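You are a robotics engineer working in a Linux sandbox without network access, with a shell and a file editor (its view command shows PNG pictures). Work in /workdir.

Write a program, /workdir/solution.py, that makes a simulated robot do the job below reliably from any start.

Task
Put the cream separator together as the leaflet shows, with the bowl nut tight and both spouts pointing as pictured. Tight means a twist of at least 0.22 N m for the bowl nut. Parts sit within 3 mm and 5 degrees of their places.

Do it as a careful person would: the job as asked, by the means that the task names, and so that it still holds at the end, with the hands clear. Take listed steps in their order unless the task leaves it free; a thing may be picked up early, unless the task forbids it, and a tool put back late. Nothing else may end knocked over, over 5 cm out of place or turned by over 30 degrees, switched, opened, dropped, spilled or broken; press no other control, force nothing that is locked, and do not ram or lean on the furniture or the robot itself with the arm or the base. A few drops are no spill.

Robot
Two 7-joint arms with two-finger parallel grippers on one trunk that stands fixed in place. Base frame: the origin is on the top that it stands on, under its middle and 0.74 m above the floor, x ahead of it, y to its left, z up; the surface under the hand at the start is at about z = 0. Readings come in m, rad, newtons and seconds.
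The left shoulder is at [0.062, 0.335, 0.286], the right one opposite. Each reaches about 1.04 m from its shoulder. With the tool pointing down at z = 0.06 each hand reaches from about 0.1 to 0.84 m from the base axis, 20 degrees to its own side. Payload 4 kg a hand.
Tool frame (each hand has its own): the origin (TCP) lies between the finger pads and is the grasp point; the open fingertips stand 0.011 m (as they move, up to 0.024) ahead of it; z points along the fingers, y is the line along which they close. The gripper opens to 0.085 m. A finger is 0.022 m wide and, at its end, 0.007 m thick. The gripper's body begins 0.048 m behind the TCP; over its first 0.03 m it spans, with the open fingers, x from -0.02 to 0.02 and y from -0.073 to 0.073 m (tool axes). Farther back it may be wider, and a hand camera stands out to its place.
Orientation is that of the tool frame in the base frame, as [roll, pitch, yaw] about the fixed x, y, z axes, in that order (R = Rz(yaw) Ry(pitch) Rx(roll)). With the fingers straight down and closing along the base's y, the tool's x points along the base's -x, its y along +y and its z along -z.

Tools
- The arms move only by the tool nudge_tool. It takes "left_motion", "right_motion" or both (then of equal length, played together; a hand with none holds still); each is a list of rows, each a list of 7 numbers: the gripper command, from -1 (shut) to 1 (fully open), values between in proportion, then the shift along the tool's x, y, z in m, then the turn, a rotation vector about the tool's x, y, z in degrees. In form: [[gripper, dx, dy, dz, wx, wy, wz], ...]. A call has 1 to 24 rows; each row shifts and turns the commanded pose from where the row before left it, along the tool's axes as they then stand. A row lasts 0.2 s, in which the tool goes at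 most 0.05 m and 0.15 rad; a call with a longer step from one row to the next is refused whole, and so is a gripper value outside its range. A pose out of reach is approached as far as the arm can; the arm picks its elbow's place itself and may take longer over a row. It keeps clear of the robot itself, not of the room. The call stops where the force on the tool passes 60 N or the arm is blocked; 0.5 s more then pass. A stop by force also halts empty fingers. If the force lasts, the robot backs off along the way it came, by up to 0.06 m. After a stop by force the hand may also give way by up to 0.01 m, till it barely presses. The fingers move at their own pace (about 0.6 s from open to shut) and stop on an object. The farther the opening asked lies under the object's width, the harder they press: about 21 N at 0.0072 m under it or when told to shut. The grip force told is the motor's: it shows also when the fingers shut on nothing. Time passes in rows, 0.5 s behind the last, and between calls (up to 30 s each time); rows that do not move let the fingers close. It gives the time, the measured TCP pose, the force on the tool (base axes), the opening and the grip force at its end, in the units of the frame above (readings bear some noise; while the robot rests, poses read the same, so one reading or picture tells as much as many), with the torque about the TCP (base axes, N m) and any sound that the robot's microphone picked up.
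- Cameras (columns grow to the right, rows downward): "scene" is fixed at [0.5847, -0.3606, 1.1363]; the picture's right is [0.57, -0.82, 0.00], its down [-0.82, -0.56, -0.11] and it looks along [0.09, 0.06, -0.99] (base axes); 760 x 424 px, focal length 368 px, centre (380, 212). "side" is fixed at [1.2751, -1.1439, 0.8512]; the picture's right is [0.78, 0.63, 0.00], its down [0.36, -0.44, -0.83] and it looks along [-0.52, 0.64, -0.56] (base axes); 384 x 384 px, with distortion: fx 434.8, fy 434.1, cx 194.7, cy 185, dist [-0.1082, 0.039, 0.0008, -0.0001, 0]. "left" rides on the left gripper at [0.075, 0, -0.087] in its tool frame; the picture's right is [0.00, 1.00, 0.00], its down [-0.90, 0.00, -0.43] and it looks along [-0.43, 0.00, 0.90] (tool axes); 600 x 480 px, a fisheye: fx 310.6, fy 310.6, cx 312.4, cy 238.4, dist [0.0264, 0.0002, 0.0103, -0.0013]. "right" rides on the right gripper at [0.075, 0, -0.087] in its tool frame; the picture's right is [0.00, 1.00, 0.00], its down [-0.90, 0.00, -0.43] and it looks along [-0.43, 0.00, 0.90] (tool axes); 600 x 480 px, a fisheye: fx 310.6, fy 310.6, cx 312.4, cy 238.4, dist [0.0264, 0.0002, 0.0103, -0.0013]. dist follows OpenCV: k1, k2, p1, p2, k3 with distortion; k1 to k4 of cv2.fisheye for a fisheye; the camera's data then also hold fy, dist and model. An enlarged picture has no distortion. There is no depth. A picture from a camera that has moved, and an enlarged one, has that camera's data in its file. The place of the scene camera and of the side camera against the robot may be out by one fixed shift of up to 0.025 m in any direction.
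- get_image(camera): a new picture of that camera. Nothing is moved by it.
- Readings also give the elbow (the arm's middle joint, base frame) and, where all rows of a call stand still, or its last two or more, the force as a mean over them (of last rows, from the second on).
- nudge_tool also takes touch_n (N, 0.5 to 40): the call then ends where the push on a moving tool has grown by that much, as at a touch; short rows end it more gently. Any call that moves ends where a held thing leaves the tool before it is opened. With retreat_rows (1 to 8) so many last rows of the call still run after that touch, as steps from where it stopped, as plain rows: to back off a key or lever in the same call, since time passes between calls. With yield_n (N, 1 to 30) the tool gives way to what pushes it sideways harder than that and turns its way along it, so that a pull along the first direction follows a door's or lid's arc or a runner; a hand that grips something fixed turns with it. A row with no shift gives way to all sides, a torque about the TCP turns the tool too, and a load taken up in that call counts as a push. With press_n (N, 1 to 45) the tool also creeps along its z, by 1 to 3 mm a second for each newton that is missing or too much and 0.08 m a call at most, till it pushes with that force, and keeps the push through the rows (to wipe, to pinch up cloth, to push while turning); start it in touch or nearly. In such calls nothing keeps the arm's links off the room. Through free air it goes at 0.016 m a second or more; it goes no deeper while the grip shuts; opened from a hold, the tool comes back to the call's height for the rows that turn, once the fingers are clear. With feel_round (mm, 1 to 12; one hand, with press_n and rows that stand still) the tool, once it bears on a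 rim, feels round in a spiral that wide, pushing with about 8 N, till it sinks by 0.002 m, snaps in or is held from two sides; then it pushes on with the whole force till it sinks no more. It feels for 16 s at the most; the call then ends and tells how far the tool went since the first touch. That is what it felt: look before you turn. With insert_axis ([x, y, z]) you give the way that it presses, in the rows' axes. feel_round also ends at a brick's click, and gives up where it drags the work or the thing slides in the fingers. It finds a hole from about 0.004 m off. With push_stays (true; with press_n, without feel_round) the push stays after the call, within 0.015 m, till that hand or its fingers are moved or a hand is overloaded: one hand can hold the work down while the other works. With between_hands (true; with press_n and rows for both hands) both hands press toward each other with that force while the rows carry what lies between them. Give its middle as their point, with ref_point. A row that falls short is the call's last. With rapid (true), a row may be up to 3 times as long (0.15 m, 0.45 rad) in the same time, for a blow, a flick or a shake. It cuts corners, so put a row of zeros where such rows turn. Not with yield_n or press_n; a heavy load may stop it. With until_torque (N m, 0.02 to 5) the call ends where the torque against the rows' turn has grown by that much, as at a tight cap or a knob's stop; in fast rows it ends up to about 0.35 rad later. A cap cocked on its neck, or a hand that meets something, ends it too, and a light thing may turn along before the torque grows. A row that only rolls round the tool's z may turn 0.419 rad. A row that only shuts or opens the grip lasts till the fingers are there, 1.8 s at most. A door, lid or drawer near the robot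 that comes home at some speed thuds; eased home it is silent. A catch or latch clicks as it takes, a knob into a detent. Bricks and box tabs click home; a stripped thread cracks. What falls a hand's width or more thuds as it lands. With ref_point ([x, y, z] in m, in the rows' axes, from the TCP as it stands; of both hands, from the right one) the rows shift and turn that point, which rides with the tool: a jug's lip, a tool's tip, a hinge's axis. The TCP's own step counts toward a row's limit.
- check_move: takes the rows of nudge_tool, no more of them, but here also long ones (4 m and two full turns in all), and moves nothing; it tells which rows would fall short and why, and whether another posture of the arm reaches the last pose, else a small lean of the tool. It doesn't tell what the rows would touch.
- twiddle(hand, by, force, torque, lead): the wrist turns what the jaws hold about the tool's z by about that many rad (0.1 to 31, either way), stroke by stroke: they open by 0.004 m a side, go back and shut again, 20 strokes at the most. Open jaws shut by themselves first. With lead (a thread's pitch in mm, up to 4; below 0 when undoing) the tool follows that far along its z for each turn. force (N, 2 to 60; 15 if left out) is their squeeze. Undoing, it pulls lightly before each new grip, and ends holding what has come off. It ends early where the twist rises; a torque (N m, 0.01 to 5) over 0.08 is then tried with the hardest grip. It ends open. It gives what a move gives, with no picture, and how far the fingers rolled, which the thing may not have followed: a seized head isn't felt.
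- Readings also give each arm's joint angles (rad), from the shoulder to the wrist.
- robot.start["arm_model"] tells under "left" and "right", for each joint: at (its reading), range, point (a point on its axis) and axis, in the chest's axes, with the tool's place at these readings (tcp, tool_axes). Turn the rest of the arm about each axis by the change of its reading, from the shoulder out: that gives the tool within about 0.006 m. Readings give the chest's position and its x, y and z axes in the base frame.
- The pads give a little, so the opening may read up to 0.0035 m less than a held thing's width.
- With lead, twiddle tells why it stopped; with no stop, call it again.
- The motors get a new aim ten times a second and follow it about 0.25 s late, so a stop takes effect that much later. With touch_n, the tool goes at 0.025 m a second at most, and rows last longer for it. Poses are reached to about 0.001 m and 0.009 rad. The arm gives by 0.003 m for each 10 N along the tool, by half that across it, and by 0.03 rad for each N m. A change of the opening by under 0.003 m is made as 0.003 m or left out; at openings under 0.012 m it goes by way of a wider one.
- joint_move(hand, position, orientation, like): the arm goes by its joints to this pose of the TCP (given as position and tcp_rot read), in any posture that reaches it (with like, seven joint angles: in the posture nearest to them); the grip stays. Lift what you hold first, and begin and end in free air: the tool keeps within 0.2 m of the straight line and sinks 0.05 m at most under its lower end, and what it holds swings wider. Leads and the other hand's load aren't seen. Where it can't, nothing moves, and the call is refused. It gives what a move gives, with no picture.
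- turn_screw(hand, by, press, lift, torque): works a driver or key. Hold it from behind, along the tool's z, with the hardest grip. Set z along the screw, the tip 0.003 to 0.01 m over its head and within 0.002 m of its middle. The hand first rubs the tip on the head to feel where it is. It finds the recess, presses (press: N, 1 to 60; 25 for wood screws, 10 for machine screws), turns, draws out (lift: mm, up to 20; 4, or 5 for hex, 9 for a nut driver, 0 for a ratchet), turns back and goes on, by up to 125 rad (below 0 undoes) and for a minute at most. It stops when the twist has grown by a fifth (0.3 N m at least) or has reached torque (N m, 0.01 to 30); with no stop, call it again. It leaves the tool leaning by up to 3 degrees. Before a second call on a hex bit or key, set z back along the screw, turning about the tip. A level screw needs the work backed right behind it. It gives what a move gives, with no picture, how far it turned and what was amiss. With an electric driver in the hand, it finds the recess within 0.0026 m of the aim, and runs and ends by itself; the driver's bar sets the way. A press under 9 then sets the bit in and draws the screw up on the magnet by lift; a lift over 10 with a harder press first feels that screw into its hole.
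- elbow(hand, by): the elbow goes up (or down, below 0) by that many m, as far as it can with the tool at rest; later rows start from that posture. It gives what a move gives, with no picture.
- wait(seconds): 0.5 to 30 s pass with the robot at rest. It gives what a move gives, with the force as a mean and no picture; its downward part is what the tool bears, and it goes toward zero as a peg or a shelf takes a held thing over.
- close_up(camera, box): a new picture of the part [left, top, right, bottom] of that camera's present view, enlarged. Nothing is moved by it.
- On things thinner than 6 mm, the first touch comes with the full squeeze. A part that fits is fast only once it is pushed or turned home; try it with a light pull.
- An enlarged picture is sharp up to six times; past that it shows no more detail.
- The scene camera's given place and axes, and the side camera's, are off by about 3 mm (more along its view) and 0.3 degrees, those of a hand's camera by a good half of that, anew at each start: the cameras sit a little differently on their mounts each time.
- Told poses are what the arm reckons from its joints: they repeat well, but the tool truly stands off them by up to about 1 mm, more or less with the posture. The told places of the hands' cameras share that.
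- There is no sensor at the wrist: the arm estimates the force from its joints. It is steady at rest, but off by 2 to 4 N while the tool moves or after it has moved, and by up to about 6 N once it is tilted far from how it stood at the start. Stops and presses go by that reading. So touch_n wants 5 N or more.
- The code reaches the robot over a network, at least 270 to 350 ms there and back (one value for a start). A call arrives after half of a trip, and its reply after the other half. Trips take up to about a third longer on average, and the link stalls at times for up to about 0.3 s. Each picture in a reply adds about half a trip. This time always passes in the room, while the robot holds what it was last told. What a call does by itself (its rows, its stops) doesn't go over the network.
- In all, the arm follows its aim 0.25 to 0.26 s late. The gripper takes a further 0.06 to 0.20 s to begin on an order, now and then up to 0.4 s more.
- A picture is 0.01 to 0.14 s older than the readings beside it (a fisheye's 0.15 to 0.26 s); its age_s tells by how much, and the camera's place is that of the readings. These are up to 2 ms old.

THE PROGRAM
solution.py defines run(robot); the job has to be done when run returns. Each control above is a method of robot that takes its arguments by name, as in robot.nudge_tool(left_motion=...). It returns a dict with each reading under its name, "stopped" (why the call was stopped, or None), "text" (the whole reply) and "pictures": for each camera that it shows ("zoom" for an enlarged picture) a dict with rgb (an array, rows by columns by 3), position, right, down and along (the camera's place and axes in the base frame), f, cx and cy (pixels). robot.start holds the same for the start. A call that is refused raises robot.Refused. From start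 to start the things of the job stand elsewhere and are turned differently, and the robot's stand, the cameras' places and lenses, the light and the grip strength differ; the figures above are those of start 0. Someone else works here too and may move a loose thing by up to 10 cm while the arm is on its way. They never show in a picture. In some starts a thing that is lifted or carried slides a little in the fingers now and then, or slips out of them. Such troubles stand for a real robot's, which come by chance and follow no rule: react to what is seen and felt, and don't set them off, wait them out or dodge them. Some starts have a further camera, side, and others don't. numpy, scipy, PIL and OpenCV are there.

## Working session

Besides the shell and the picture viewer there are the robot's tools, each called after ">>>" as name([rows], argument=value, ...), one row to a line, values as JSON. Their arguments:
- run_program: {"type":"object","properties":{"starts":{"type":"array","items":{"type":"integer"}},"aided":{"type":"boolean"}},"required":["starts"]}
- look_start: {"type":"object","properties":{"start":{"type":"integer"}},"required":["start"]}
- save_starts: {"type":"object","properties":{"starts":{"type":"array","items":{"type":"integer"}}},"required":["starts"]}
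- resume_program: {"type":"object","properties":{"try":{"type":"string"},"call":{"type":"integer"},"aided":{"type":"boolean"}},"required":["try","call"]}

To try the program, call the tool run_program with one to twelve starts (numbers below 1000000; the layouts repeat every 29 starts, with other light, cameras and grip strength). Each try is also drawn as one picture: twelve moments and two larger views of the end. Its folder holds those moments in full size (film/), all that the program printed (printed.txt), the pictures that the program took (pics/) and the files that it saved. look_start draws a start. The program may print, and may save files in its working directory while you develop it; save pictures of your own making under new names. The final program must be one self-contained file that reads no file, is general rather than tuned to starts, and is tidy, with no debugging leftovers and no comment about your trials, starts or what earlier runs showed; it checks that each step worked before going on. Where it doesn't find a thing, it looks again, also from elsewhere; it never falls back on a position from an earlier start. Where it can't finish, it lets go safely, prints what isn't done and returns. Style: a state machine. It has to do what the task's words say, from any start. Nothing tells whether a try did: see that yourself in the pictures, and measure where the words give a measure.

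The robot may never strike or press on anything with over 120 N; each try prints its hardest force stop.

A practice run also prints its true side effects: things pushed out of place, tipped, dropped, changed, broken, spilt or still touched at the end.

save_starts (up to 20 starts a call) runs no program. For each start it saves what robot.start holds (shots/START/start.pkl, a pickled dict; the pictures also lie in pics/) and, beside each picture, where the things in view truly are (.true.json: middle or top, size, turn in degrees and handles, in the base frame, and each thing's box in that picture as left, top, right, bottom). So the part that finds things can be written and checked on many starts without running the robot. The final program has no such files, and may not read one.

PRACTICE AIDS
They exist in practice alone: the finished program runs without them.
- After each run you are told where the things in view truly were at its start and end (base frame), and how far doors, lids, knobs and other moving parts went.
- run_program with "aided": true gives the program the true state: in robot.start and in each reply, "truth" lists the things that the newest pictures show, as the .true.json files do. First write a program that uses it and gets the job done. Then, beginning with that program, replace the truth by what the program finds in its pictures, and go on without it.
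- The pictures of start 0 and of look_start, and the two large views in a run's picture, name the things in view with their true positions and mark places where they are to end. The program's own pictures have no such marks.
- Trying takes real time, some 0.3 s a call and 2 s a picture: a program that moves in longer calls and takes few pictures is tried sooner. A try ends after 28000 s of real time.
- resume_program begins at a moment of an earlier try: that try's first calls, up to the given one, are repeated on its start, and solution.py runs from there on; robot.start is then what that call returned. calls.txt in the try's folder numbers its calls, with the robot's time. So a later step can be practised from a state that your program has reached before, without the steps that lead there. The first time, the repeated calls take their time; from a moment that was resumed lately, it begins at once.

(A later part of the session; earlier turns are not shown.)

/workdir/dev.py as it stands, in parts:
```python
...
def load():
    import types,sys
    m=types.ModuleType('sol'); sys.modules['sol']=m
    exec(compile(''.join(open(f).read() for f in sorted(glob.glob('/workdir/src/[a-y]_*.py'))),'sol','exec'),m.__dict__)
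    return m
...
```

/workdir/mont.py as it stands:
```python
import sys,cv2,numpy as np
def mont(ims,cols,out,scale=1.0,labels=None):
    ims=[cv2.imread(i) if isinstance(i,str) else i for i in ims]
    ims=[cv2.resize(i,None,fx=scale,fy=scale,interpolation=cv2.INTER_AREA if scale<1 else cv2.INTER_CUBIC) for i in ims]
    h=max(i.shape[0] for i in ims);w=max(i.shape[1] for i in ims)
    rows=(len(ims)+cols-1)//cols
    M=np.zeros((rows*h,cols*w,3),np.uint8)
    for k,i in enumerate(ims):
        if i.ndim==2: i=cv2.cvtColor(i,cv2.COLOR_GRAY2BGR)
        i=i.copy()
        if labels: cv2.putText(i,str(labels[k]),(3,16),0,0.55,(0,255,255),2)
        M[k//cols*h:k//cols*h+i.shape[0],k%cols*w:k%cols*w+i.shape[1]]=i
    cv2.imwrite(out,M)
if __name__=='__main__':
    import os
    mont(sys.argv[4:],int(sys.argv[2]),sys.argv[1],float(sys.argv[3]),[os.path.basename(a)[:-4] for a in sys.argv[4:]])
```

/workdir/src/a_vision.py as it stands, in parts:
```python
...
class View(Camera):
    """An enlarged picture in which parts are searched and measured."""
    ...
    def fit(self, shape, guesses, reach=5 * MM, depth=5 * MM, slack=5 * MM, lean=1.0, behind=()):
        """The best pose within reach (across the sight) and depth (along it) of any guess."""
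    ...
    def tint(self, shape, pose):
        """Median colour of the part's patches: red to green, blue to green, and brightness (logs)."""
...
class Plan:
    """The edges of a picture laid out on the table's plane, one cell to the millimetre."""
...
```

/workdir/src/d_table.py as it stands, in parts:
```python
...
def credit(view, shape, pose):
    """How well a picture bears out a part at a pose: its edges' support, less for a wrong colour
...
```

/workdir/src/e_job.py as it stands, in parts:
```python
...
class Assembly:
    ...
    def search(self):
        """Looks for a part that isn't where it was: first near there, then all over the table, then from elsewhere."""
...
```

```bash
cd /workdir; for s in 0 3 6 8 9 11 17 25 26 28; do echo "== $s"; f=runs/027_start$s/log.txt; grep -E "experiment|ease_in|rolled|INTERR|STOP|REFUSED|TEXT|-> SEARCH|search\(|approach.*-> LOCATE|pick.*-> LOCATE|verify.*-> (LOCATE|SEARCH)|insert.*-> (CARRY|SET)|align.*-> SET|locate.*-> LOCATE|insert\(0" $f | cut -c1-170; done
```

```text
== 0
[0] experiment: socket off by 0
[52] insert(0) -> RELEASE t=136 [-0.1 -0.1  0.3] w 15.6
== 3
[0] experiment: socket off by 10
[53] ease_in from 14.94 188.59
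[54]   STOP nudge_tool stopped in row 5 (right hand): the torque grew by the amount asked; the commanded pose is now the measured one
[54] rolled 4.54 180.57
[55] insert(0) -> RELEASE t=144 [ 0.9 -0.5  0.2] w 16.1
[68]   TEXT nudge_tool f reach, approached as far as the arm can: row 1 (row 1: joint 7 at its end (1 is at the shoulder); short by 0.006 m and 0.0 rad) right joints allo
[68] carry(12) INTERRUPTED out of reach [638.8  37.3 114.6] w 4.7 [ 0.9  1.4  1.7  0.7 -1.6  1.8 -3.1]
[69]   TEXT nudge_tool f reach, approached as far as the arm can: row 2 (row 2: joint 7 at its end (1 is at the shoulder); short by 0.009 m and 0.0 rad) right joints allo
[70]   TEXT nudge_tool f reach, approached as far as the arm can: row 1 (row 1: joint 7 at its end (1 is at the shoulder); short by 0.005 m and 0.0 rad) right joints allo
[70] carry(12) INTERRUPTED out of reach [636.7  37.  135.9] w 4.7 [ 0.9  1.4  1.7  0.7 -1.6  1.8 -3.1]
[71]   TEXT nudge_tool f reach, approached as far as the arm can: row 2 (row 2: joint 7 at its end (1 is at the shoulder); short by 0.01 m and 0.0 rad) right joints allow
== 6
[0] experiment: socket off by 10
[39]   STOP nudge_tool stopped in row 10 (right hand): the held thing left the tool; the commanded pose is now the measured one
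[39]   TEXT nudge_tool tion: [0.0001, -0.0, 0.2858] chest axes: [[1.0, 0.0, 0.0], [0.0, 1.0, 0.0], [0.0, 0.0, 1.0]] heard: thud stopped in row 10 (right hand): the held t
[39] read_socket(0) INTERRUPTED the part left the fingers [ 504.2 -414.7  260.9] w 0.0 [ 0.   0.4  0.3  1.5 -0.1  1.2  0.3]
[41] recover(0) -> SEARCH t=106
[44] search(0) -> CHOOSE t=109 DISTRIBUTOR 502,-492,10 DISC 587,-494,22 DISC 672,-497,22 BOTTOM 507,-415,9 COPPER 589,-416,22 GASKET 676,-342,22 NUT 593,-336,0 DISC 585,-
[63] insert(0) -> RELEASE t=164 [-0.1 -0.1 -0.4] w 15.7
== 8
[0] experiment: socket off by 0
[32] locate(0) -> SEARCH t=90 right 180 0 180.00
[35] search(0) -> CHOOSE t=95 DISC 573,-484,22 DISC 661,-558,22 COPPER 570,-406,22 DISC 658,-480,22 DISC 576,-561,22 DISTRIBUTOR 489,-487,9 FLOAT 655,-403,10 NUT 568,-325
[56] insert(0) -> RELEASE t=151 [0.7 0.  0.6] w 15.9
== 9
[0] experiment: socket off by 40
[52] ease_in from 16.10 222.51
[53]   STOP nudge_tool stopped in row 24 (right hand): the torque grew by the amount asked; the commanded pose is now the measured one
[53] rolled 1.00 174.39
[54] insert(0) -> RELEASE t=141 [ 0.1 -0.3  0.4] w 16.0
== 11
[0] experiment: socket off by 10
[50] ease_in from 14.68 188.82
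[51] rolled 4.68 136.28
[53]   STOP nudge_tool stopped in row 3 (right hand): the torque grew by the amount asked; the commanded pose is now the measured one
[53] rolled 4.68 133.07
[54] insert(0) -> RELEASE t=143 [-0.1 -0.5 -0.3] w 16.0
== 17
[0] experiment: socket off by 10
[51] ease_in from 14.88 193.81
[52]   STOP nudge_tool stopped in row 11 (right hand): the torque grew by the amount asked; the commanded pose is now the measured one
[52] rolled 0.08 172.09
[53] insert(0) -> RELEASE t=136 [ 1.  -0.7  0.1] w 15.9
== 25
[0] experiment: socket off by 10
[50] ease_in from 15.34 186.88
[51]   STOP nudge_tool stopped in row 15 (right hand): the torque grew by the amount asked; the commanded pose is now the measured one
[51] rolled 0.53 156.17
[52] insert(0) -> RELEASE t=137 [ 0.5 -0.4  0.6] w 15.6
[58] locate(12) -> SEARCH t=148 right 15 -1 178.50
[62] search(12) -> CHOOSE t=158 SKIM 591,-7,10 TANK 458,157,9 CHAMBER 447,-29,9 PLUG 477,-647,10 CREAM 634,184,9 FLOAT 638,-410,21
== 26
[0] experiment: socket off by 40
[51] ease_in from 14.90 223.20
[52]   STOP nudge_tool stopped in row 24 (right hand): the torque grew by the amount asked; the commanded pose is now the measured one
[52] rolled 8.59 173.18
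[53] insert(0) -> RELEASE t=146 [-0.6 -0.6 -0.7] w 15.9
== 28
[0] experiment: socket off by 0
[50] insert(0) -> RELEASE t=131 [ 0.6 -0.6  0.5] w 16.0
[85]   STOP nudge_tool stopped in row 5 (left hand): the held thing left the tool; the commanded pose is now the measured one
[85] pick(13) INTERRUPTED the part left the fingers [643.4 243.7 108.7] w 0.0 [ 0.2  0.8  0.1  1.2 -0.1  1.1 -0.1]
[87] recover(13) -> SEARCH t=197
[90] search(13) -> CHOOSE t=200 TANK 463,175,10 CREAM 639,198,12 PLUG 500,-636,9 FLOAT 682,-412,9 CHAMBER 438,-5,0
```

```bash
cd /workdir; ls runs/027_start11/ov/*align_1[23]*jpg runs/027_start8/ov/*align_1[23]*jpg; python3 mont.py v/a.png 2 1.1 $(ls runs/027_start11/ov/*align_12.jpg runs/027_start11/ov/*align_13.jpg runs/027_start8/ov/*align_12.jpg runs/027_start0/ov/*align_13.jpg); sed -n 1,30p runs/027_start6/log.txt | cut -c1-200 | grep -v calib; cat runs/027_start6/printed.txt | tail -30
```

```text
runs/027_start11/ov/070_align_12.jpg
runs/027_start11/ov/071_align_12.jpg
runs/027_start11/ov/105_align_13.jpg
runs/027_start8/ov/072_align_12.jpg
runs/027_start8/ov/073_align_12.jpg
runs/027_start8/ov/106_align_13.jpg
runs/027_start8/ov/107_align_13.jpg
[0] experiment: socket off by 10
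[3] prepare(0) -> SURVEY t=7
[19] survey(0) -> CALIBRATE t=54 DISTRIBUTOR 502,-490,9 DISC 586,-492,21 DISC 583,-570,22 DISC 670,-495,21 TANK 470,172,7 DISC 580,-648,21 DISC 667,-573,22 DISC 665,-650,22 HOOD 498,-568,9 COPPER 588,
[30]   turn STAND True 0.75
[30] choose(0) -> LOCATE t=84
[32]   fit measure BOTTOM d [ 0.9 -1.7  1.7] at [ 504.9 -414.4   10.8] tilt 0.3 0.81
[32]   fit measure BOTTOM d [-0.2 -0.   0.3] at [ 504.7 -414.4   10.3] tilt 0.2 0.80
[32] locate(0) -> APPROACH t=89 right 180 0 180.00
[36]   fit approach BOTTOM d [ 0.2 -0.1 -0.2] at [ 504.9 -414.5    9.8] tilt 0.3 0.72
[36] approach(0) -> PICK t=97
[38] pick(0) -> CARRY t=100 w 16.0
[38] carry(0) -> READ_SOCKET t=100
[39]   STOP nudge_tool stopped in row 10 (right hand): the held thing left the tool; the commanded pose is now the measured one
[39]   TEXT nudge_tool tion: [0.0001, -0.0, 0.2858] chest axes: [[1.0, 0.0, 0.0], [0.0, 1.0, 0.0], [0.0, 0.0, 1.0]] heard: thud stopped in row 10 (right hand): the held thing left the
[39] read_socket(0) INTERRUPTED the part left the fingers [ 504.2 -414.7  260.9] w 0.0 [ 0.   0.4  0.3  1.5 -0.1  1.2  0.3]
[41] recover(0) -> SEARCH t=106
[44] search(0) -> CHOOSE t=109 DISTRIBUTOR 502,-492,10 DISC 587,-494,22 DISC 672,-497,22 BOTTOM 507,-415,9 COPPER 589,-416,22 GASKET 676,-342,22 NUT 593,-336,0 DISC 585,-572,22 FLOAT 674,-419,9 TANK 4
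[44] choose(0) -> LOCATE t=109
[46]   fit measure BOTTOM d [ 0.3 -0.   0.8] at [ 507.5 -415.5   10.7] tilt 0.3 0.80
[46]   fit measure BOTTOM d [-0.1 -0.   0.2] at [ 507.4 -415.5   10.2] tilt 0.3 0.80
[46] locate(0) -> APPROACH t=122 right 180 0 180.00
[49]   fit approach BOTTOM d [ 0.2 -0.3 -0. ] at [ 507.6 -415.9   10. ] tilt 0.2 0.75
[49] approach(0) -> PICK t=128
[51] pick(0) -> CARRY t=132 w 15.7
The separator is assembled.
```

View /workdir/v/a.png

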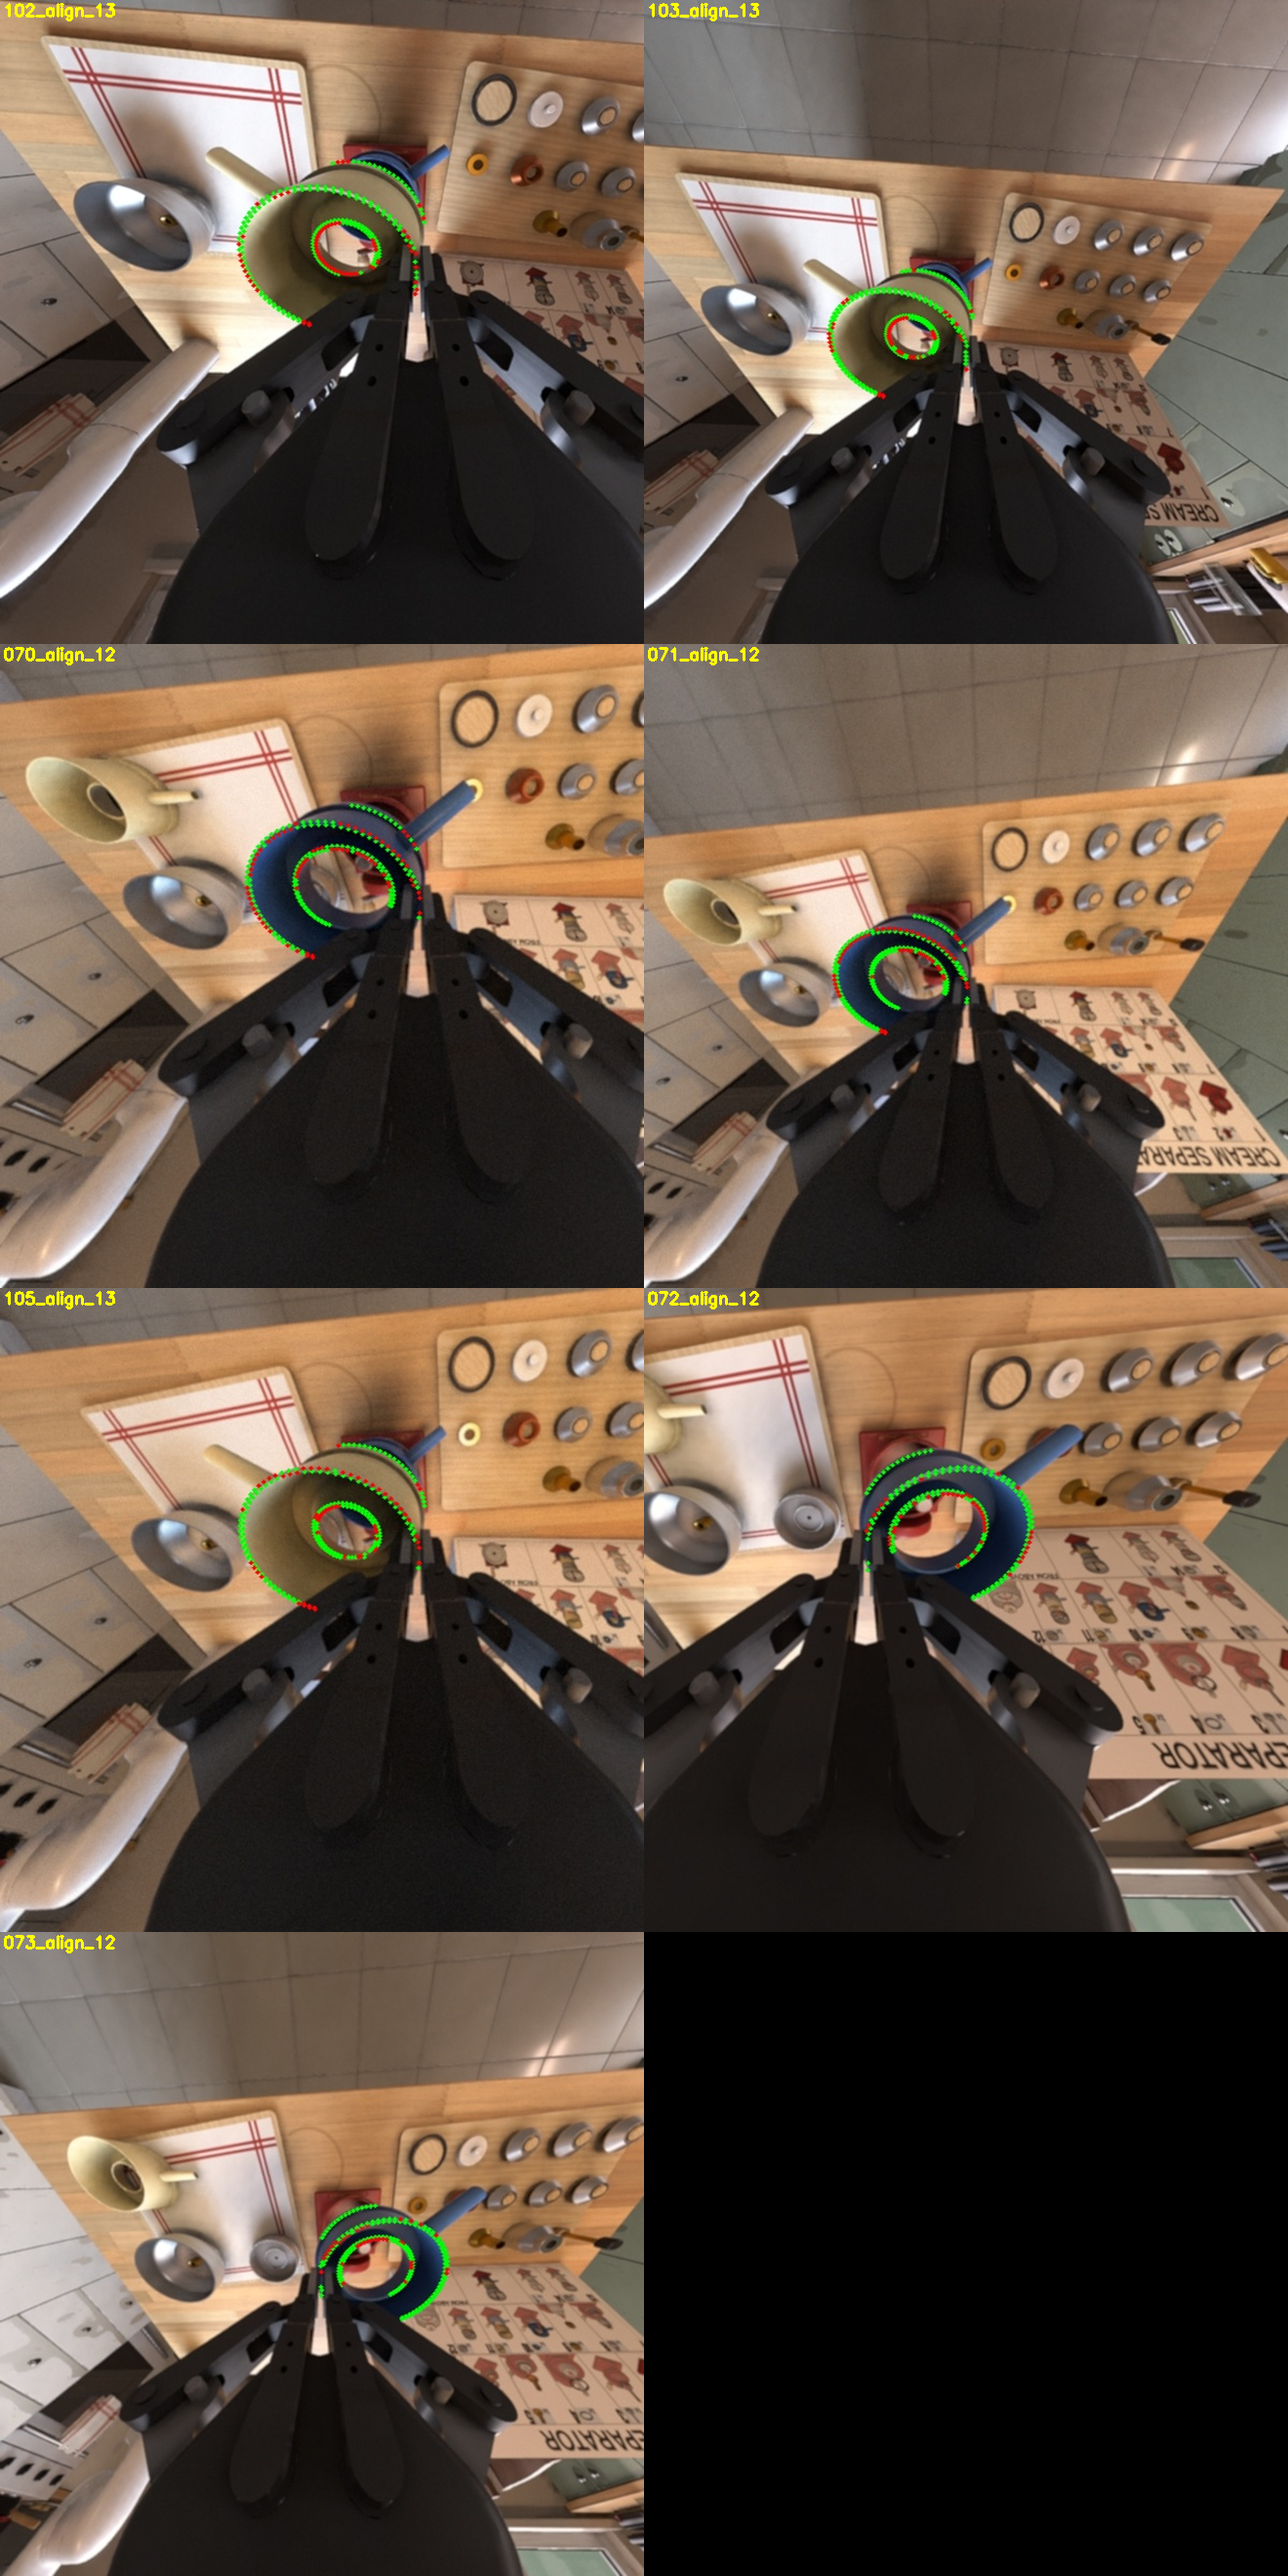

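```bash
cd /workdir; cat dev.py | head -50; cat t11.py; ls runs/027_start14/pics | head -30
```

```text
import numpy as np, cv2, pickle, glob
np.set_printoptions(precision=2, suppress=True, linewidth=200)
def load():
    import types,sys
    m=types.ModuleType('sol'); sys.modules['sol']=m
    exec(compile(''.join(open(f).read() for f in sorted(glob.glob('/workdir/src/[a-y]_*.py'))),'sol','exec'),m.__dict__)
    return m
def overlay(S,view,items,k=1):
    im=cv2.resize(view.rgb[...,::-1],None,fx=k,fy=k,interpolation=cv2.INTER_CUBIC).copy()
    for it in items:
        pts,tg=view.edges_of(*it) if isinstance(it[0],S.Shape) else it
        if len(pts)<3: continue
        uv,n=view.normals(pts,tg); off=view.nearest_edges(uv,n,2.5)
        for (u,v),o in zip(uv,off):
            cv2.circle(im,(int(((u+.5)*k-.5)*8),int(((v+.5)*k-.5)*8)),12,(0,255,0) if abs(o)<1.5 else (0,0,255),-1,cv2.LINE_AA,3)
    return im
def rec(S,f):
    """a saved fit -> (view, pose, behind, record)"""
    r=pickle.load(open(f,'rb')); pic={**r['pic'],'rgb':cv2.imdecode(r['pic']['rgb'],1)}
    place,axes,w=r['hand']; boxes=S.gripper_boxes(w)[[0,1,2,4,5,6]]+np.array([-1.5e-3,1.5e-3])[:,None]
    v=S.View(pic,r['mount'],lambda p,e:S.in_boxes((p-place)@axes,(e-place)@axes,boxes))
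    return v,S.Pose(*r['pose'],r['support']),[(getattr(S,n),S.Pose(f,a)) for n,f,a in r['behind']],r
from dev import *
import resource,time,json,sys
from collections import Counter
S=load(); rss=lambda:resource.getrusage(resource.RUSAGE_SELF).ru_maxrss//1024
print('import',rss())
fs=sorted(glob.glob('runs/026_start1/pics/*_zoom.png'))[:10]
t=time.process_time()
seen=[]; wanted=Counter([S.STAND]+[s.shape for s in S.STEPS])
for f in fs:
    c=json.load(open(f[:-3]+'json')); c['rgb']=cv2.imread(f)[...,::-1].copy(); seen+=S.sightings(S.View(c,np.zeros(6)),wanted)
found=S.sort_out(seen,wanted,[])
name=lambda sh:next(n for n,v in S.__dict__.items() if v is sh)
print(len(found),'recognise',rss(),time.process_time()-t)
for m,p in sorted(seen,key=lambda s:-s[0]): print('*' if p in found else ' ',name(p.shape),'%.2f'%m,p.pose.foot*1e3,p.turn)
000_left.json
000_left.png
000_right.json
000_right.png
000_scene.json
000_scene.png
000_side.json
000_side.png
006_zoom.json
006_zoom.png
007_zoom.json
007_zoom.png
011_zoom.json
011_zoom.png
012_zoom.json
012_zoom.png
015_zoom.json
015_zoom.png
016_zoom.json
016_zoom.png
020_zoom.json
020_zoom.png
021_zoom.json
021_zoom.png
025_zoom.json
025_zoom.png
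026_zoom.json
026_zoom.png
030_zoom.json
030_zoom.png
```

```bash
cd /workdir; sed -i "s/gripper_boxes(w)\[\[0,1,2,4,5,6\]\]/gripper_boxes(w)[:6]/" dev.py; cat > t14.py <<'E'
from dev import *
import json,sys
from collections import Counter
S=load()
name=lambda sh:next(n for n,v in S.__dict__.items() if v is sh)
for st in (0,3,6,8,9,11,14,15,17,25,26,28):
    fs=sorted(glob.glob(f'runs/027_start{st}/pics/*_zoom.png'))[:4]
    for f in fs:
        c=json.load(open(f[:-3]+'json')); c['rgb']=cv2.imread(f)[...,::-1].copy(); v=S.View(c,np.zeros(6))
        pl=S.Plan(v)
        for i,g in enumerate(pl.search(S.PLUG,S.LEVELS,8)):
            p=v.fit(S.PLUG,g,reach=.002,depth=0,slack=.0015); cr=S.credit(v,S.PLUG,p)
            if cr>.35 or (p.foot[1]<-.62 and p.foot[0]<.53 and p.foot[0]>.46): print(st,f[-12:-9],i,p.foot*1e3,'%.2f %.2f'%(p.support,cr),v.tint(S.PLUG,p))
E
python3 t14.py; python3 mont.py v/a.png 2 1 runs/027_start14/pics/006_zoom.png runs/027_start14/pics/011_zoom.png
```

```text
0 006 0 [ 566.57 -648.35   -0.09] 0.65 0.65 [ 0.27 -0.29  4.61]
0 006 1 [ 567.94 -583.04   22.38] 0.66 0.66 [ 0.3  -0.34  4.5 ]
0 006 2 [ 480.53 -641.39    0.23] 0.79 0.79 [ 0.22 -0.11  3.98]
0 006 3 [ 574.63 -507.54   -0.02] 0.60 0.60 [ 0.3  -0.32  4.58]
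0 006 4 [ 573.03 -518.5    22.45] 0.51 0.51 [ 0.3  -0.32  4.59]
0 007 0 [ 566.52 -648.24   -0.15] 0.65 0.65 [ 0.27 -0.29  4.54]
0 007 1 [ 567.76 -582.88   22.37] 0.64 0.64 [ 0.3  -0.34  4.44]
0 007 2 [ 639.92 -655.4    10.03] 0.53 0.53 [ 0.23 -0.26  4.69]
0 007 3 [ 574.53 -507.45   -0.  ] 0.64 0.64 [ 0.29 -0.3   4.53]
0 007 4 [ 573.06 -516.2    22.23] 0.49 0.49 [ 0.29 -0.3   4.54]
0 007 5 [ 646.32 -581.55   -0.26] 0.49 0.49 [ 0.26 -0.29  4.75]
0 007 6 [ 652.84 -513.02   -0.24] 0.41 0.41 [ 0.22 -0.25  4.85]
0 011 0 [ 575.66 -484.72   10.09] 0.58 0.58 [ 0.32 -0.36  4.54]
0 011 1 [ 581.14 -416.76   22.35] 0.42 0.42 [ 0.27 -0.32  3.37]
0 011 2 [ 499.71 -479.56    0.14] 0.60 0.36 [ 0.37 -0.72  3.9 ]
0 011 5 [ 569.91 -557.73   -0.1 ] 0.45 0.45 [ 0.34 -0.37  4.62]
0 012 0 [ 575.64 -484.69   10.07] 0.57 0.57 [ 0.32 -0.35  4.57]
0 012 1 [ 581.03 -416.58   22.38] 0.39 0.39 [ 0.3  -0.32  3.38]
0 012 2 [ 650.46 -490.49   10.  ] 0.46 0.46 [ 0.26 -0.3   4.84]
0 012 3 [ 500.74 -479.02    9.95] 0.62 0.37 [ 0.41 -0.72  3.93]
0 012 6 [ 568.39 -552.04   22.52] 0.51 0.48 [ 0.32 -0.36  4.68]
3 006 1 [ 493.82 -645.01    9.61] 0.81 0.81 [ 0.1  -0.09  4.31]
3 006 5 [ 503.63 -573.16   22.73] 0.36 0.36 [ 0.08 -0.08  3.97]
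3 006 6 [ 326.24 -616.29   22.57] 0.37 0.37 [ 0.1  -0.15  4.71]
3 006 7 [ 311.29 -615.01    0.04] 0.36 0.36 [ 0.1  -0.15  4.74]
3 007 0 [ 575.85 -581.51   22.34] 0.69 0.41 [ 0.17 -0.32  5.01]
3 007 7 [ 493.7  -644.94    9.65] 0.78 0.78 [ 0.1  -0.08  4.41]
3 011 0 [ 575.95 -480.75   22.33] 0.64 0.38 [ 0.18 -0.33  5.02]
3 011 1 [ 573.83 -414.65   22.55] 0.61 0.61 [ 0.15 -0.28  4.03]
3 011 2 [ 500.5  -481.77    0.02] 0.59 0.59 [ 0.22 -0.43  4.51]
3 012 0 [ 575.92 -480.79   22.33] 0.62 0.37 [ 0.17 -0.34  4.96]
3 012 1 [ 573.78 -414.82   22.44] 0.62 0.62 [ 0.16 -0.28  3.96]
3 012 3 [ 501.29 -481.07    9.99] 0.59 0.59 [ 0.23 -0.46  4.48]
3 012 4 [ 576.5  -548.3    22.42] 0.59 0.35 [ 0.17 -0.32  5.12]
6 006 0 [ 575.63 -648.23   22.41] 0.60 0.60 [ 0.25 -0.31  4.33]
6 006 1 [ 576.81 -583.63   22.26] 0.67 0.67 [ 0.29 -0.37  4.29]
6 006 2 [ 495.93 -646.03    9.55] 0.81 0.81 [ 0.23 -0.15  3.77]
6 006 3 [ 580.41 -512.69    9.87] 0.54 0.54 [ 0.3  -0.36  4.41]
6 006 4 [ 579.21 -519.68   22.41] 0.48 0.48 [ 0.3  -0.35  4.42]
6 006 5 [ 507.39 -573.71   22.51] 0.41 0.41 [ 0.2  -0.12  3.26]
6 006 6 [ 395.15 -704.88    9.89] 0.39 0.39 [ 0.19 -0.17  4.07]
6 007 0 [ 576.76 -583.67   22.28] 0.73 0.73 [ 0.29 -0.36  4.29]
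6 007 1 [ 575.45 -648.36   22.39] 0.64 0.64 [ 0.24 -0.31  4.34]
6 007 2 [ 650.92 -650.22    9.96] 0.47 0.47 [ 0.23 -0.28  4.63]
6 007 3 [ 581.36 -508.56   -0.06] 0.56 0.56 [ 0.31 -0.36  4.42]
6 007 4 [ 652.29 -582.73    9.89] 0.46 0.46 [ 0.26 -0.32  4.63]
6 007 5 [ 578.98 -519.67   22.37] 0.51 0.51 [ 0.3  -0.35  4.42]
6 007 6 [ 494.25 -645.73    0.14] 0.76 0.76 [ 0.24 -0.14  3.78]
6 011 0 [ 580.46 -487.41   10.2 ] 0.64 0.64 [ 0.3  -0.36  4.55]
6 011 1 [ 584.44 -420.89   22.62] 0.62 0.62 [ 0.24 -0.28  3.2 ]
6 011 2 [ 506.81 -483.69   -0.01] 0.61 0.37 [ 0.38 -0.61  3.93]
6 011 5 [ 577.97 -552.81   22.42] 0.52 0.46 [ 0.32 -0.38  4.57]
6 012 0 [ 580.51 -487.42   10.19] 0.65 0.65 [ 0.3  -0.36  4.55]
6 012 1 [ 584.47 -420.86   22.6 ] 0.59 0.59 [ 0.22 -0.29  3.18]
6 012 2 [ 506.78 -483.73   -0.02] 0.62 0.37 [ 0.38 -0.61  3.92]
6 012 3 [ 656.44 -488.28   10.04] 0.44 0.44 [ 0.25 -0.3   4.77]
6 012 5 [ 577.94 -552.87   22.44] 0.53 0.47 [ 0.32 -0.38  4.58]
8 006 0 [ 572.31 -575.66   22.3 ] 0.68 0.68 [ 0.33 -0.42  4.61]
8 006 1 [ 575.41 -640.59   22.41] 0.64 0.64 [ 0.28 -0.34  4.58]
8 006 2 [ 494.23 -642.3    -0.03] 0.80 0.80 [ 0.24 -0.16  4.18]
8 006 3 [ 570.64 -503.75    9.92] 0.56 0.56 [ 0.3  -0.39  4.85]
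8 006 4 [ 570.01 -508.09   22.53] 0.48 0.48 [ 0.29 -0.35  4.88]
8 006 7 [ 395.19 -676.02    9.92] 0.38 0.38 [ 0.23 -0.22  4.44]
8 007 0 [ 572.27 -575.69   22.32] 0.66 0.66 [ 0.33 -0.42  4.57]
8 007 1 [ 578.89 -640.6     0.08] 0.60 0.60 [ 0.28 -0.32  4.56]
8 007 2 [ 570.54 -503.85    9.92] 0.58 0.58 [ 0.3  -0.39  4.82]
8 007 3 [ 650.86 -566.66   -0.02] 0.49 0.49 [ 0.29 -0.39  4.89]
8 007 4 [ 569.91 -511.42   22.41] 0.52 0.52 [ 0.31 -0.41  4.78]
8 007 5 [ 648.49 -637.79   22.33] 0.51 0.51 [ 0.28 -0.34  4.7 ]
8 007 6 [ 494.34 -642.39   -0.04] 0.81 0.81 [ 0.24 -0.15  4.14]
8 011 0 [ 572.85 -481.02   -0.12] 0.54 0.54 [ 0.32 -0.42  4.82]
8 011 1 [ 570.62 -407.2     0.14] 0.49 0.49 [ 0.32 -0.4   3.91]
8 011 2 [ 496.38 -480.03   -0.02] 0.59 0.59 [ 0.33 -0.55  4.43]
8 012 0 [ 571.81 -476.39   22.29] 0.62 0.62 [ 0.33 -0.43  4.77]
8 012 1 [ 570.06 -407.97    9.96] 0.46 0.46 [ 0.32 -0.4   3.86]
8 012 5 [ 646.76 -540.33   22.34] 0.35 0.35 [ 0.29 -0.37  4.84]
8 012 6 [ 497.38 -479.3     9.97] 0.64 0.64 [ 0.34 -0.51  4.36]
9 006 0 [ 582.07 -583.09   22.35] 0.74 0.74 [ 0.29 -0.42  4.79]
9 006 1 [ 583.81 -649.21   -0.02] 0.63 0.63 [ 0.24 -0.32  4.78]
9 006 2 [ 500.   -645.14    9.72] 0.83 0.83 [ 0.21 -0.18  4.43]
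9 006 3 [ 588.2  -507.33   -0.03] 0.59 0.35 [ 0.29 -0.42  5.  ]
9 006 6 [ 382.26 -698.26   -0.01] 0.40 0.40 [ 0.21 -0.23  4.62]
9 007 0 [ 582.1  -583.12   22.36] 0.74 0.74 [ 0.3  -0.41  4.81]
9 007 1 [ 580.06 -648.38   22.47] 0.65 0.65 [ 0.25 -0.34  4.79]
9 007 2 [ 500.05 -645.17    9.72] 0.83 0.83 [ 0.21 -0.19  4.45]
9 007 3 [ 587.82 -507.33   -0.04] 0.59 0.35 [ 0.3  -0.43  5.04]
9 011 0 [ 586.62 -484.8    22.36] 0.64 0.38 [ 0.29 -0.42  4.99]
9 011 1 [ 511.34 -482.57    0.11] 0.61 0.61 [ 0.33 -0.38  4.61]
9 011 2 [ 588.01 -418.33   22.36] 0.55 0.55 [ 0.24 -0.34  3.73]
9 012 0 [ 586.65 -484.64   22.39] 0.67 0.40 [ 0.29 -0.43  4.98]
9 012 1 [ 511.94 -481.84    9.92] 0.61 0.61 [ 0.33 -0.4   4.53]
9 012 2 [ 593.49 -415.97    0.  ] 0.42 0.42 [ 0.28 -0.37  3.61]
11 006 0 [ 590.34 -577.87   22.29] 0.64 0.64 [ 0.3  -0.45  4.84]
11 006 1 [ 512.36 -641.12   -0.23] 0.87 0.87 [ 0.23 -0.22  4.33]
11 006 2 [ 595.36 -643.03   -0.19] 0.57 0.57 [ 0.23 -0.31  4.52]
11 006 7 [ 358.67 -677.88    9.97] 0.41 0.41 [ 0.22 -0.24  4.7 ]
11 007 0 [ 590.38 -577.74   22.3 ] 0.64 0.64 [ 0.3  -0.44  4.88]
11 007 1 [ 512.37 -641.15   -0.22] 0.90 0.90 [ 0.23 -0.22  4.36]
11 007 2 [ 595.42 -643.05   -0.11] 0.54 0.54 [ 0.24 -0.3   4.56]
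11 007 3 [ 664.3  -642.39   22.4 ] 0.52 0.52 [ 0.26 -0.36  4.88]
11 011 0 [ 590.12 -480.79   22.28] 0.60 0.60 [ 0.29 -0.42  4.88]
11 011 1 [ 517.63 -479.23    0.08] 0.61 0.61 [ 0.35 -0.41  4.58]
11 011 2 [ 595.78 -410.43    9.91] 0.49 0.49 [ 0.31 -0.41  3.48]
11 012 0 [ 592.12 -478.39   22.28] 0.64 0.64 [ 0.3  -0.42  4.88]
11 012 1 [ 517.67 -479.1     0.07] 0.61 0.61 [ 0.34 -0.42  4.61]
11 012 3 [ 596.85 -409.58   -0.05] 0.44 0.44 [ 0.29 -0.37  3.45]
14 006 0 [ 569.49 -584.16   22.33] 0.71 0.71 [ 0.26 -0.32  4.75]
14 006 1 [ 562.47 -648.88   22.34] 0.68 0.68 [ 0.24 -0.28  4.71]
14 006 3 [ 478.6  -639.63   10.09] 0.85 0.85 [ 0.22 -0.13  4.15]
14 006 5 [ 337.92 -625.97   10.04] 0.39 0.39 [ 0.24 -0.22  4.48]
14 007 0 [ 569.23 -584.33   22.35] 0.70 0.70 [ 0.26 -0.31  4.72]
14 007 1 [ 562.3  -648.98   22.41] 0.75 0.75 [ 0.24 -0.27  4.68]
14 007 2 [ 635.15 -655.87   10.02] 0.52 0.52 [ 0.21 -0.25  4.73]
14 007 3 [ 638.44 -590.31   22.24] 0.57 0.57 [ 0.25 -0.32  4.89]
14 007 4 [ 575.76 -508.07   -0.21] 0.55 0.55 [ 0.27 -0.34  4.88]
14 007 5 [ 573.59 -519.49   22.43] 0.53 0.53 [ 0.26 -0.32  4.89]
14 007 7 [ 648.91 -524.73   22.57] 0.37 0.37 [ 0.24 -0.28  4.77]
14 011 0 [ 573.15 -487.05   22.41] 0.67 0.67 [ 0.26 -0.33  4.84]
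14 011 1 [ 585.25 -417.4    -0.35] 0.57 0.57 [ 0.27 -0.29  3.43]
14 011 2 [ 501.22 -478.31    9.98] 0.64 0.64 [ 0.4  -0.52  4.2 ]
14 011 7 [ 343.99 -334.37    9.99] 0.36 0.36 [ 0.25 -0.22  4.44]
14 012 0 [ 573.04 -487.02   22.41] 0.69 0.69 [ 0.26 -0.33  4.79]
14 012 1 [ 585.27 -417.22   -0.08] 0.52 0.52 [ 0.27 -0.29  3.33]
14 012 3 [ 502.01 -481.83    0.08] 0.61 0.61 [ 0.38 -0.53  4.2 ]
14 012 6 [ 569.29 -552.99   22.5 ] 0.53 0.50 [ 0.27 -0.36  4.88]
15 006 0 [ 585.39 -574.76   22.32] 0.65 0.65 [ 0.29 -0.42  4.86]
15 006 1 [ 583.87 -639.17    0.02] 0.68 0.68 [ 0.24 -0.33  4.71]
15 006 2 [ 500.4  -633.6     9.86] 0.84 0.84 [ 0.21 -0.17  4.28]
15 006 7 [ 329.61 -606.01   22.49] 0.37 0.37 [ 0.21 -0.22  4.69]
15 007 0 [ 582.81 -573.99   22.3 ] 0.64 0.64 [ 0.28 -0.41  4.84]
15 007 1 [ 583.81 -639.14    0.03] 0.54 0.54 [ 0.24 -0.33  4.67]
15 007 2 [ 500.45 -633.67    9.9 ] 0.84 0.84 [ 0.21 -0.17  4.23]
15 007 4 [ 653.71 -642.81   22.33] 0.52 0.52 [ 0.25 -0.37  4.79]
15 011 0 [ 585.44 -477.47   22.4 ] 0.65 0.39 [ 0.28 -0.42  4.96]
15 011 1 [ 512.22 -472.33    0.13] 0.65 0.65 [ 0.34 -0.39  4.55]
15 011 2 [ 589.92 -408.35   22.52] 0.60 0.60 [ 0.27 -0.37  3.84]
15 011 4 [ 300.87 -421.31   -0.14] 0.36 0.36 [ 0.2  -0.21  4.66]
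15 012 0 [ 587.42 -475.13   22.43] 0.64 0.38 [ 0.29 -0.43  4.91]
15 012 1 [ 512.5  -472.32    0.1 ] 0.61 0.61 [ 0.34 -0.4   4.53]
15 012 3 [ 590.04 -408.29   22.66] 0.63 0.63 [ 0.27 -0.38  3.71]
17 006 0 [ 576.49 -578.6    22.28] 0.66 0.66 [ 0.25 -0.33  4.73]
17 006 1 [ 573.81 -643.48   22.27] 0.66 0.66 [ 0.2  -0.27  4.79]
17 006 2 [ 494.02 -639.01    9.6 ] 0.71 0.71 [ 0.18 -0.11  4.03]
17 006 3 [ 582.66 -502.93   -0.1 ] 0.53 0.53 [ 0.27 -0.35  4.79]
17 006 4 [ 580.18 -514.44   22.44] 0.47 0.47 [ 0.28 -0.35  4.79]
17 007 0 [ 576.43 -578.7    22.29] 0.64 0.64 [ 0.26 -0.33  4.66]
17 007 1 [ 573.81 -643.57   22.29] 0.66 0.66 [ 0.21 -0.27  4.75]
17 007 2 [ 652.6  -578.26    9.95] 0.51 0.51 [ 0.24 -0.32  4.84]
17 007 3 [ 650.1  -646.61   10.01] 0.49 0.49 [ 0.21 -0.28  4.82]
17 007 4 [ 582.24 -503.05   -0.06] 0.53 0.53 [ 0.27 -0.35  4.74]
17 007 5 [ 580.11 -514.4    22.45] 0.45 0.45 [ 0.27 -0.36  4.74]
17 007 6 [ 657.59 -512.95    9.91] 0.39 0.39 [ 0.22 -0.31  4.84]
17 007 7 [ 492.45 -638.6    -0.01] 0.74 0.74 [ 0.18 -0.12  4.03]
17 011 0 [ 580.97 -482.05   10.21] 0.58 0.58 [ 0.25 -0.33  4.74]
17 011 1 [ 584.15 -412.81   22.67] 0.57 0.57 [ 0.24 -0.32  3.6 ]
17 011 2 [ 507.28 -476.99    0.02] 0.64 0.39 [ 0.34 -0.63  3.99]
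17 011 3 [ 580.19 -546.98   22.42] 0.56 0.56 [ 0.25 -0.35  4.84]
17 012 0 [ 580.31 -481.3    22.2 ] 0.67 0.67 [ 0.26 -0.33  4.75]
17 012 1 [ 584.87 -412.42   22.66] 0.52 0.52 [ 0.24 -0.34  3.62]
17 012 2 [ 507.58 -476.96    0.05] 0.64 0.39 [ 0.32 -0.6   4.08]
17 012 3 [ 661.67 -484.61   -0.19] 0.49 0.49 [ 0.24 -0.32  4.89]
17 012 4 [ 580.27 -546.95   22.42] 0.56 0.56 [ 0.25 -0.34  4.88]
25 006 0 [ 562.82 -646.24   -0.33] 0.66 0.66 [ 0.23 -0.28  4.64]
25 006 1 [ 557.99 -580.52   22.45] 0.70 0.70 [ 0.29 -0.37  4.52]
25 006 2 [ 477.38 -647.97   10.03] 0.86 0.86 [ 0.21 -0.15  4.14]
25 006 3 [ 555.85 -512.82   22.3 ] 0.47 0.47 [ 0.29 -0.36  4.73]
25 006 4 [ 366.97 -696.53   10.  ] 0.43 0.43 [ 0.19 -0.18  4.42]
25 006 7 [ 361.81 -697.36    0.19] 0.36 0.36 [ 0.2  -0.18  4.39]
25 007 0 [ 557.91 -580.66   22.44] 0.73 0.73 [ 0.29 -0.36  4.58]
25 007 1 [ 562.74 -646.33   -0.33] 0.66 0.66 [ 0.24 -0.28  4.71]
25 007 2 [ 633.94 -644.01   22.38] 0.48 0.48 [ 0.18 -0.25  4.88]
25 007 3 [ 636.6  -571.66   -0.09] 0.60 0.36 [ 0.23 -0.31  4.99]
25 007 4 [ 555.63 -507.94    9.94] 0.51 0.51 [ 0.29 -0.36  4.77]
25 007 6 [ 630.04 -509.41   22.57] 0.38 0.38 [ 0.2  -0.26  4.88]
25 007 7 [ 482.38 -568.47    0.05] 0.39 0.39 [ 0.17 -0.15  4.84]
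25 011 0 [ 555.79 -412.64   -0.4 ] 0.69 0.69 [ 0.28 -0.34  4.09]
25 011 1 [ 555.53 -483.13   22.39] 0.65 0.65 [ 0.3  -0.37  4.78]
25 011 4 [ 560.68 -550.99   22.58] 0.57 0.57 [ 0.29 -0.39  4.84]
25 012 0 [ 555.9  -412.54   -0.4 ] 0.71 0.71 [ 0.29 -0.33  4.09]
25 012 1 [ 558.56 -482.49   22.4 ] 0.67 0.67 [ 0.29 -0.36  4.8 ]
25 012 4 [ 560.82 -550.82   22.57] 0.54 0.54 [ 0.29 -0.39  4.87]
26 006 0 [ 562.01 -579.51   22.29] 0.66 0.66 [ 0.34 -0.41  4.53]
26 006 1 [ 558.85 -643.42   -0.27] 0.62 0.62 [ 0.29 -0.35  4.57]
26 006 2 [ 474.69 -638.75    9.87] 0.82 0.82 [ 0.28 -0.19  4.12]
26 006 3 [ 562.96 -503.1    -0.05] 0.52 0.52 [ 0.32 -0.41  4.73]
26 006 4 [ 562.09 -514.94   22.31] 0.51 0.51 [ 0.31 -0.4   4.73]
26 006 6 [ 364.26 -600.58    9.97] 0.49 0.49 [ 0.28 -0.28  4.39]
26 006 7 [ 358.89 -599.13    0.11] 0.48 0.48 [ 0.28 -0.28  4.41]
26 007 0 [ 562.12 -579.36   22.29] 0.67 0.67 [ 0.33 -0.41  4.62]
26 007 1 [ 629.79 -646.73   22.22] 0.57 0.57 [ 0.26 -0.3   4.7 ]
26 007 2 [ 558.93 -643.29   -0.22] 0.62 0.62 [ 0.29 -0.34  4.65]
26 007 4 [ 562.37 -509.17   10.13] 0.58 0.58 [ 0.31 -0.39  4.81]
26 007 5 [ 562.08 -511.65   22.34] 0.54 0.54 [ 0.3  -0.4   4.84]
26 007 6 [ 637.69 -515.6    22.63] 0.41 0.41 [ 0.26 -0.31  4.81]
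26 011 0 [ 565.44 -484.7    -0.05] 0.61 0.61 [ 0.32 -0.42  4.75]
26 011 1 [ 565.7  -413.87   22.73] 0.64 0.64 [ 0.33 -0.36  3.88]
26 011 2 [ 489.53 -477.87   -0.01] 0.63 0.38 [ 0.37 -0.69  4.14]
26 011 3 [ 562.53 -547.77   22.46] 0.58 0.58 [ 0.32 -0.44  4.85]
26 012 0 [ 562.41 -481.44   22.35] 0.65 0.65 [ 0.31 -0.41  4.78]
26 012 1 [ 565.6  -414.42   22.67] 0.69 0.69 [ 0.33 -0.39  3.91]
26 012 3 [ 559.85 -547.73   22.36] 0.42 0.42 [ 0.31 -0.44  4.88]
28 006 0 [ 583.66 -642.41    0.01] 0.60 0.60 [ 0.29 -0.34  4.53]
28 006 1 [ 582.45 -576.78   22.33] 0.71 0.71 [ 0.32 -0.4   4.67]
28 006 2 [ 500.1  -636.92    9.76] 0.83 0.83 [ 0.28 -0.19  4.15]
28 006 3 [ 588.83 -500.72   -0.04] 0.53 0.53 [ 0.31 -0.4   4.87]
28 006 5 [ 513.17 -565.26   22.66] 0.36 0.36 [ 0.23 -0.19  3.79]
28 006 6 [ 359.67 -702.87    0.06] 0.41 0.41 [ 0.27 -0.24  4.44]
28 007 0 [ 582.47 -576.95   22.31] 0.70 0.70 [ 0.33 -0.4   4.62]
28 007 1 [ 583.62 -642.49    0.02] 0.68 0.68 [ 0.3  -0.34  4.5 ]
28 007 2 [ 500.12 -637.11    9.78] 0.83 0.83 [ 0.28 -0.2   4.11]
28 007 3 [ 589.15 -500.9    -0.13] 0.54 0.54 [ 0.31 -0.42  4.82]
28 007 4 [ 661.94 -574.47   -0.04] 0.43 0.43 [ 0.3  -0.39  4.89]
28 007 5 [ 653.46 -645.89   22.36] 0.50 0.50 [ 0.27 -0.33  4.67]
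28 007 6 [ 586.54 -509.27   22.61] 0.44 0.44 [ 0.29 -0.37  4.88]
28 011 0 [ 585.7  -480.86   22.38] 0.65 0.65 [ 0.32 -0.41  4.68]
28 011 1 [ 513.26 -475.44    9.73] 0.59 0.59 [ 0.37 -0.48  4.16]
28 011 2 [ 594.53 -410.26    9.9 ] 0.46 0.46 [ 0.35 -0.42  3.4 ]
28 011 4 [ 582.61 -547.51   22.55] 0.54 0.54 [ 0.31 -0.43  4.84]
28 012 0 [ 587.53 -478.65   22.42] 0.67 0.67 [ 0.32 -0.41  4.71]
28 012 1 [ 512.15 -476.      0.16] 0.64 0.64 [ 0.37 -0.47  4.2 ]
28 012 2 [ 594.39 -410.27    9.95] 0.48 0.48 [ 0.38 -0.4   3.45]
28 012 5 [ 582.54 -547.58   22.53] 0.55 0.55 [ 0.3  -0.42  4.89]
```

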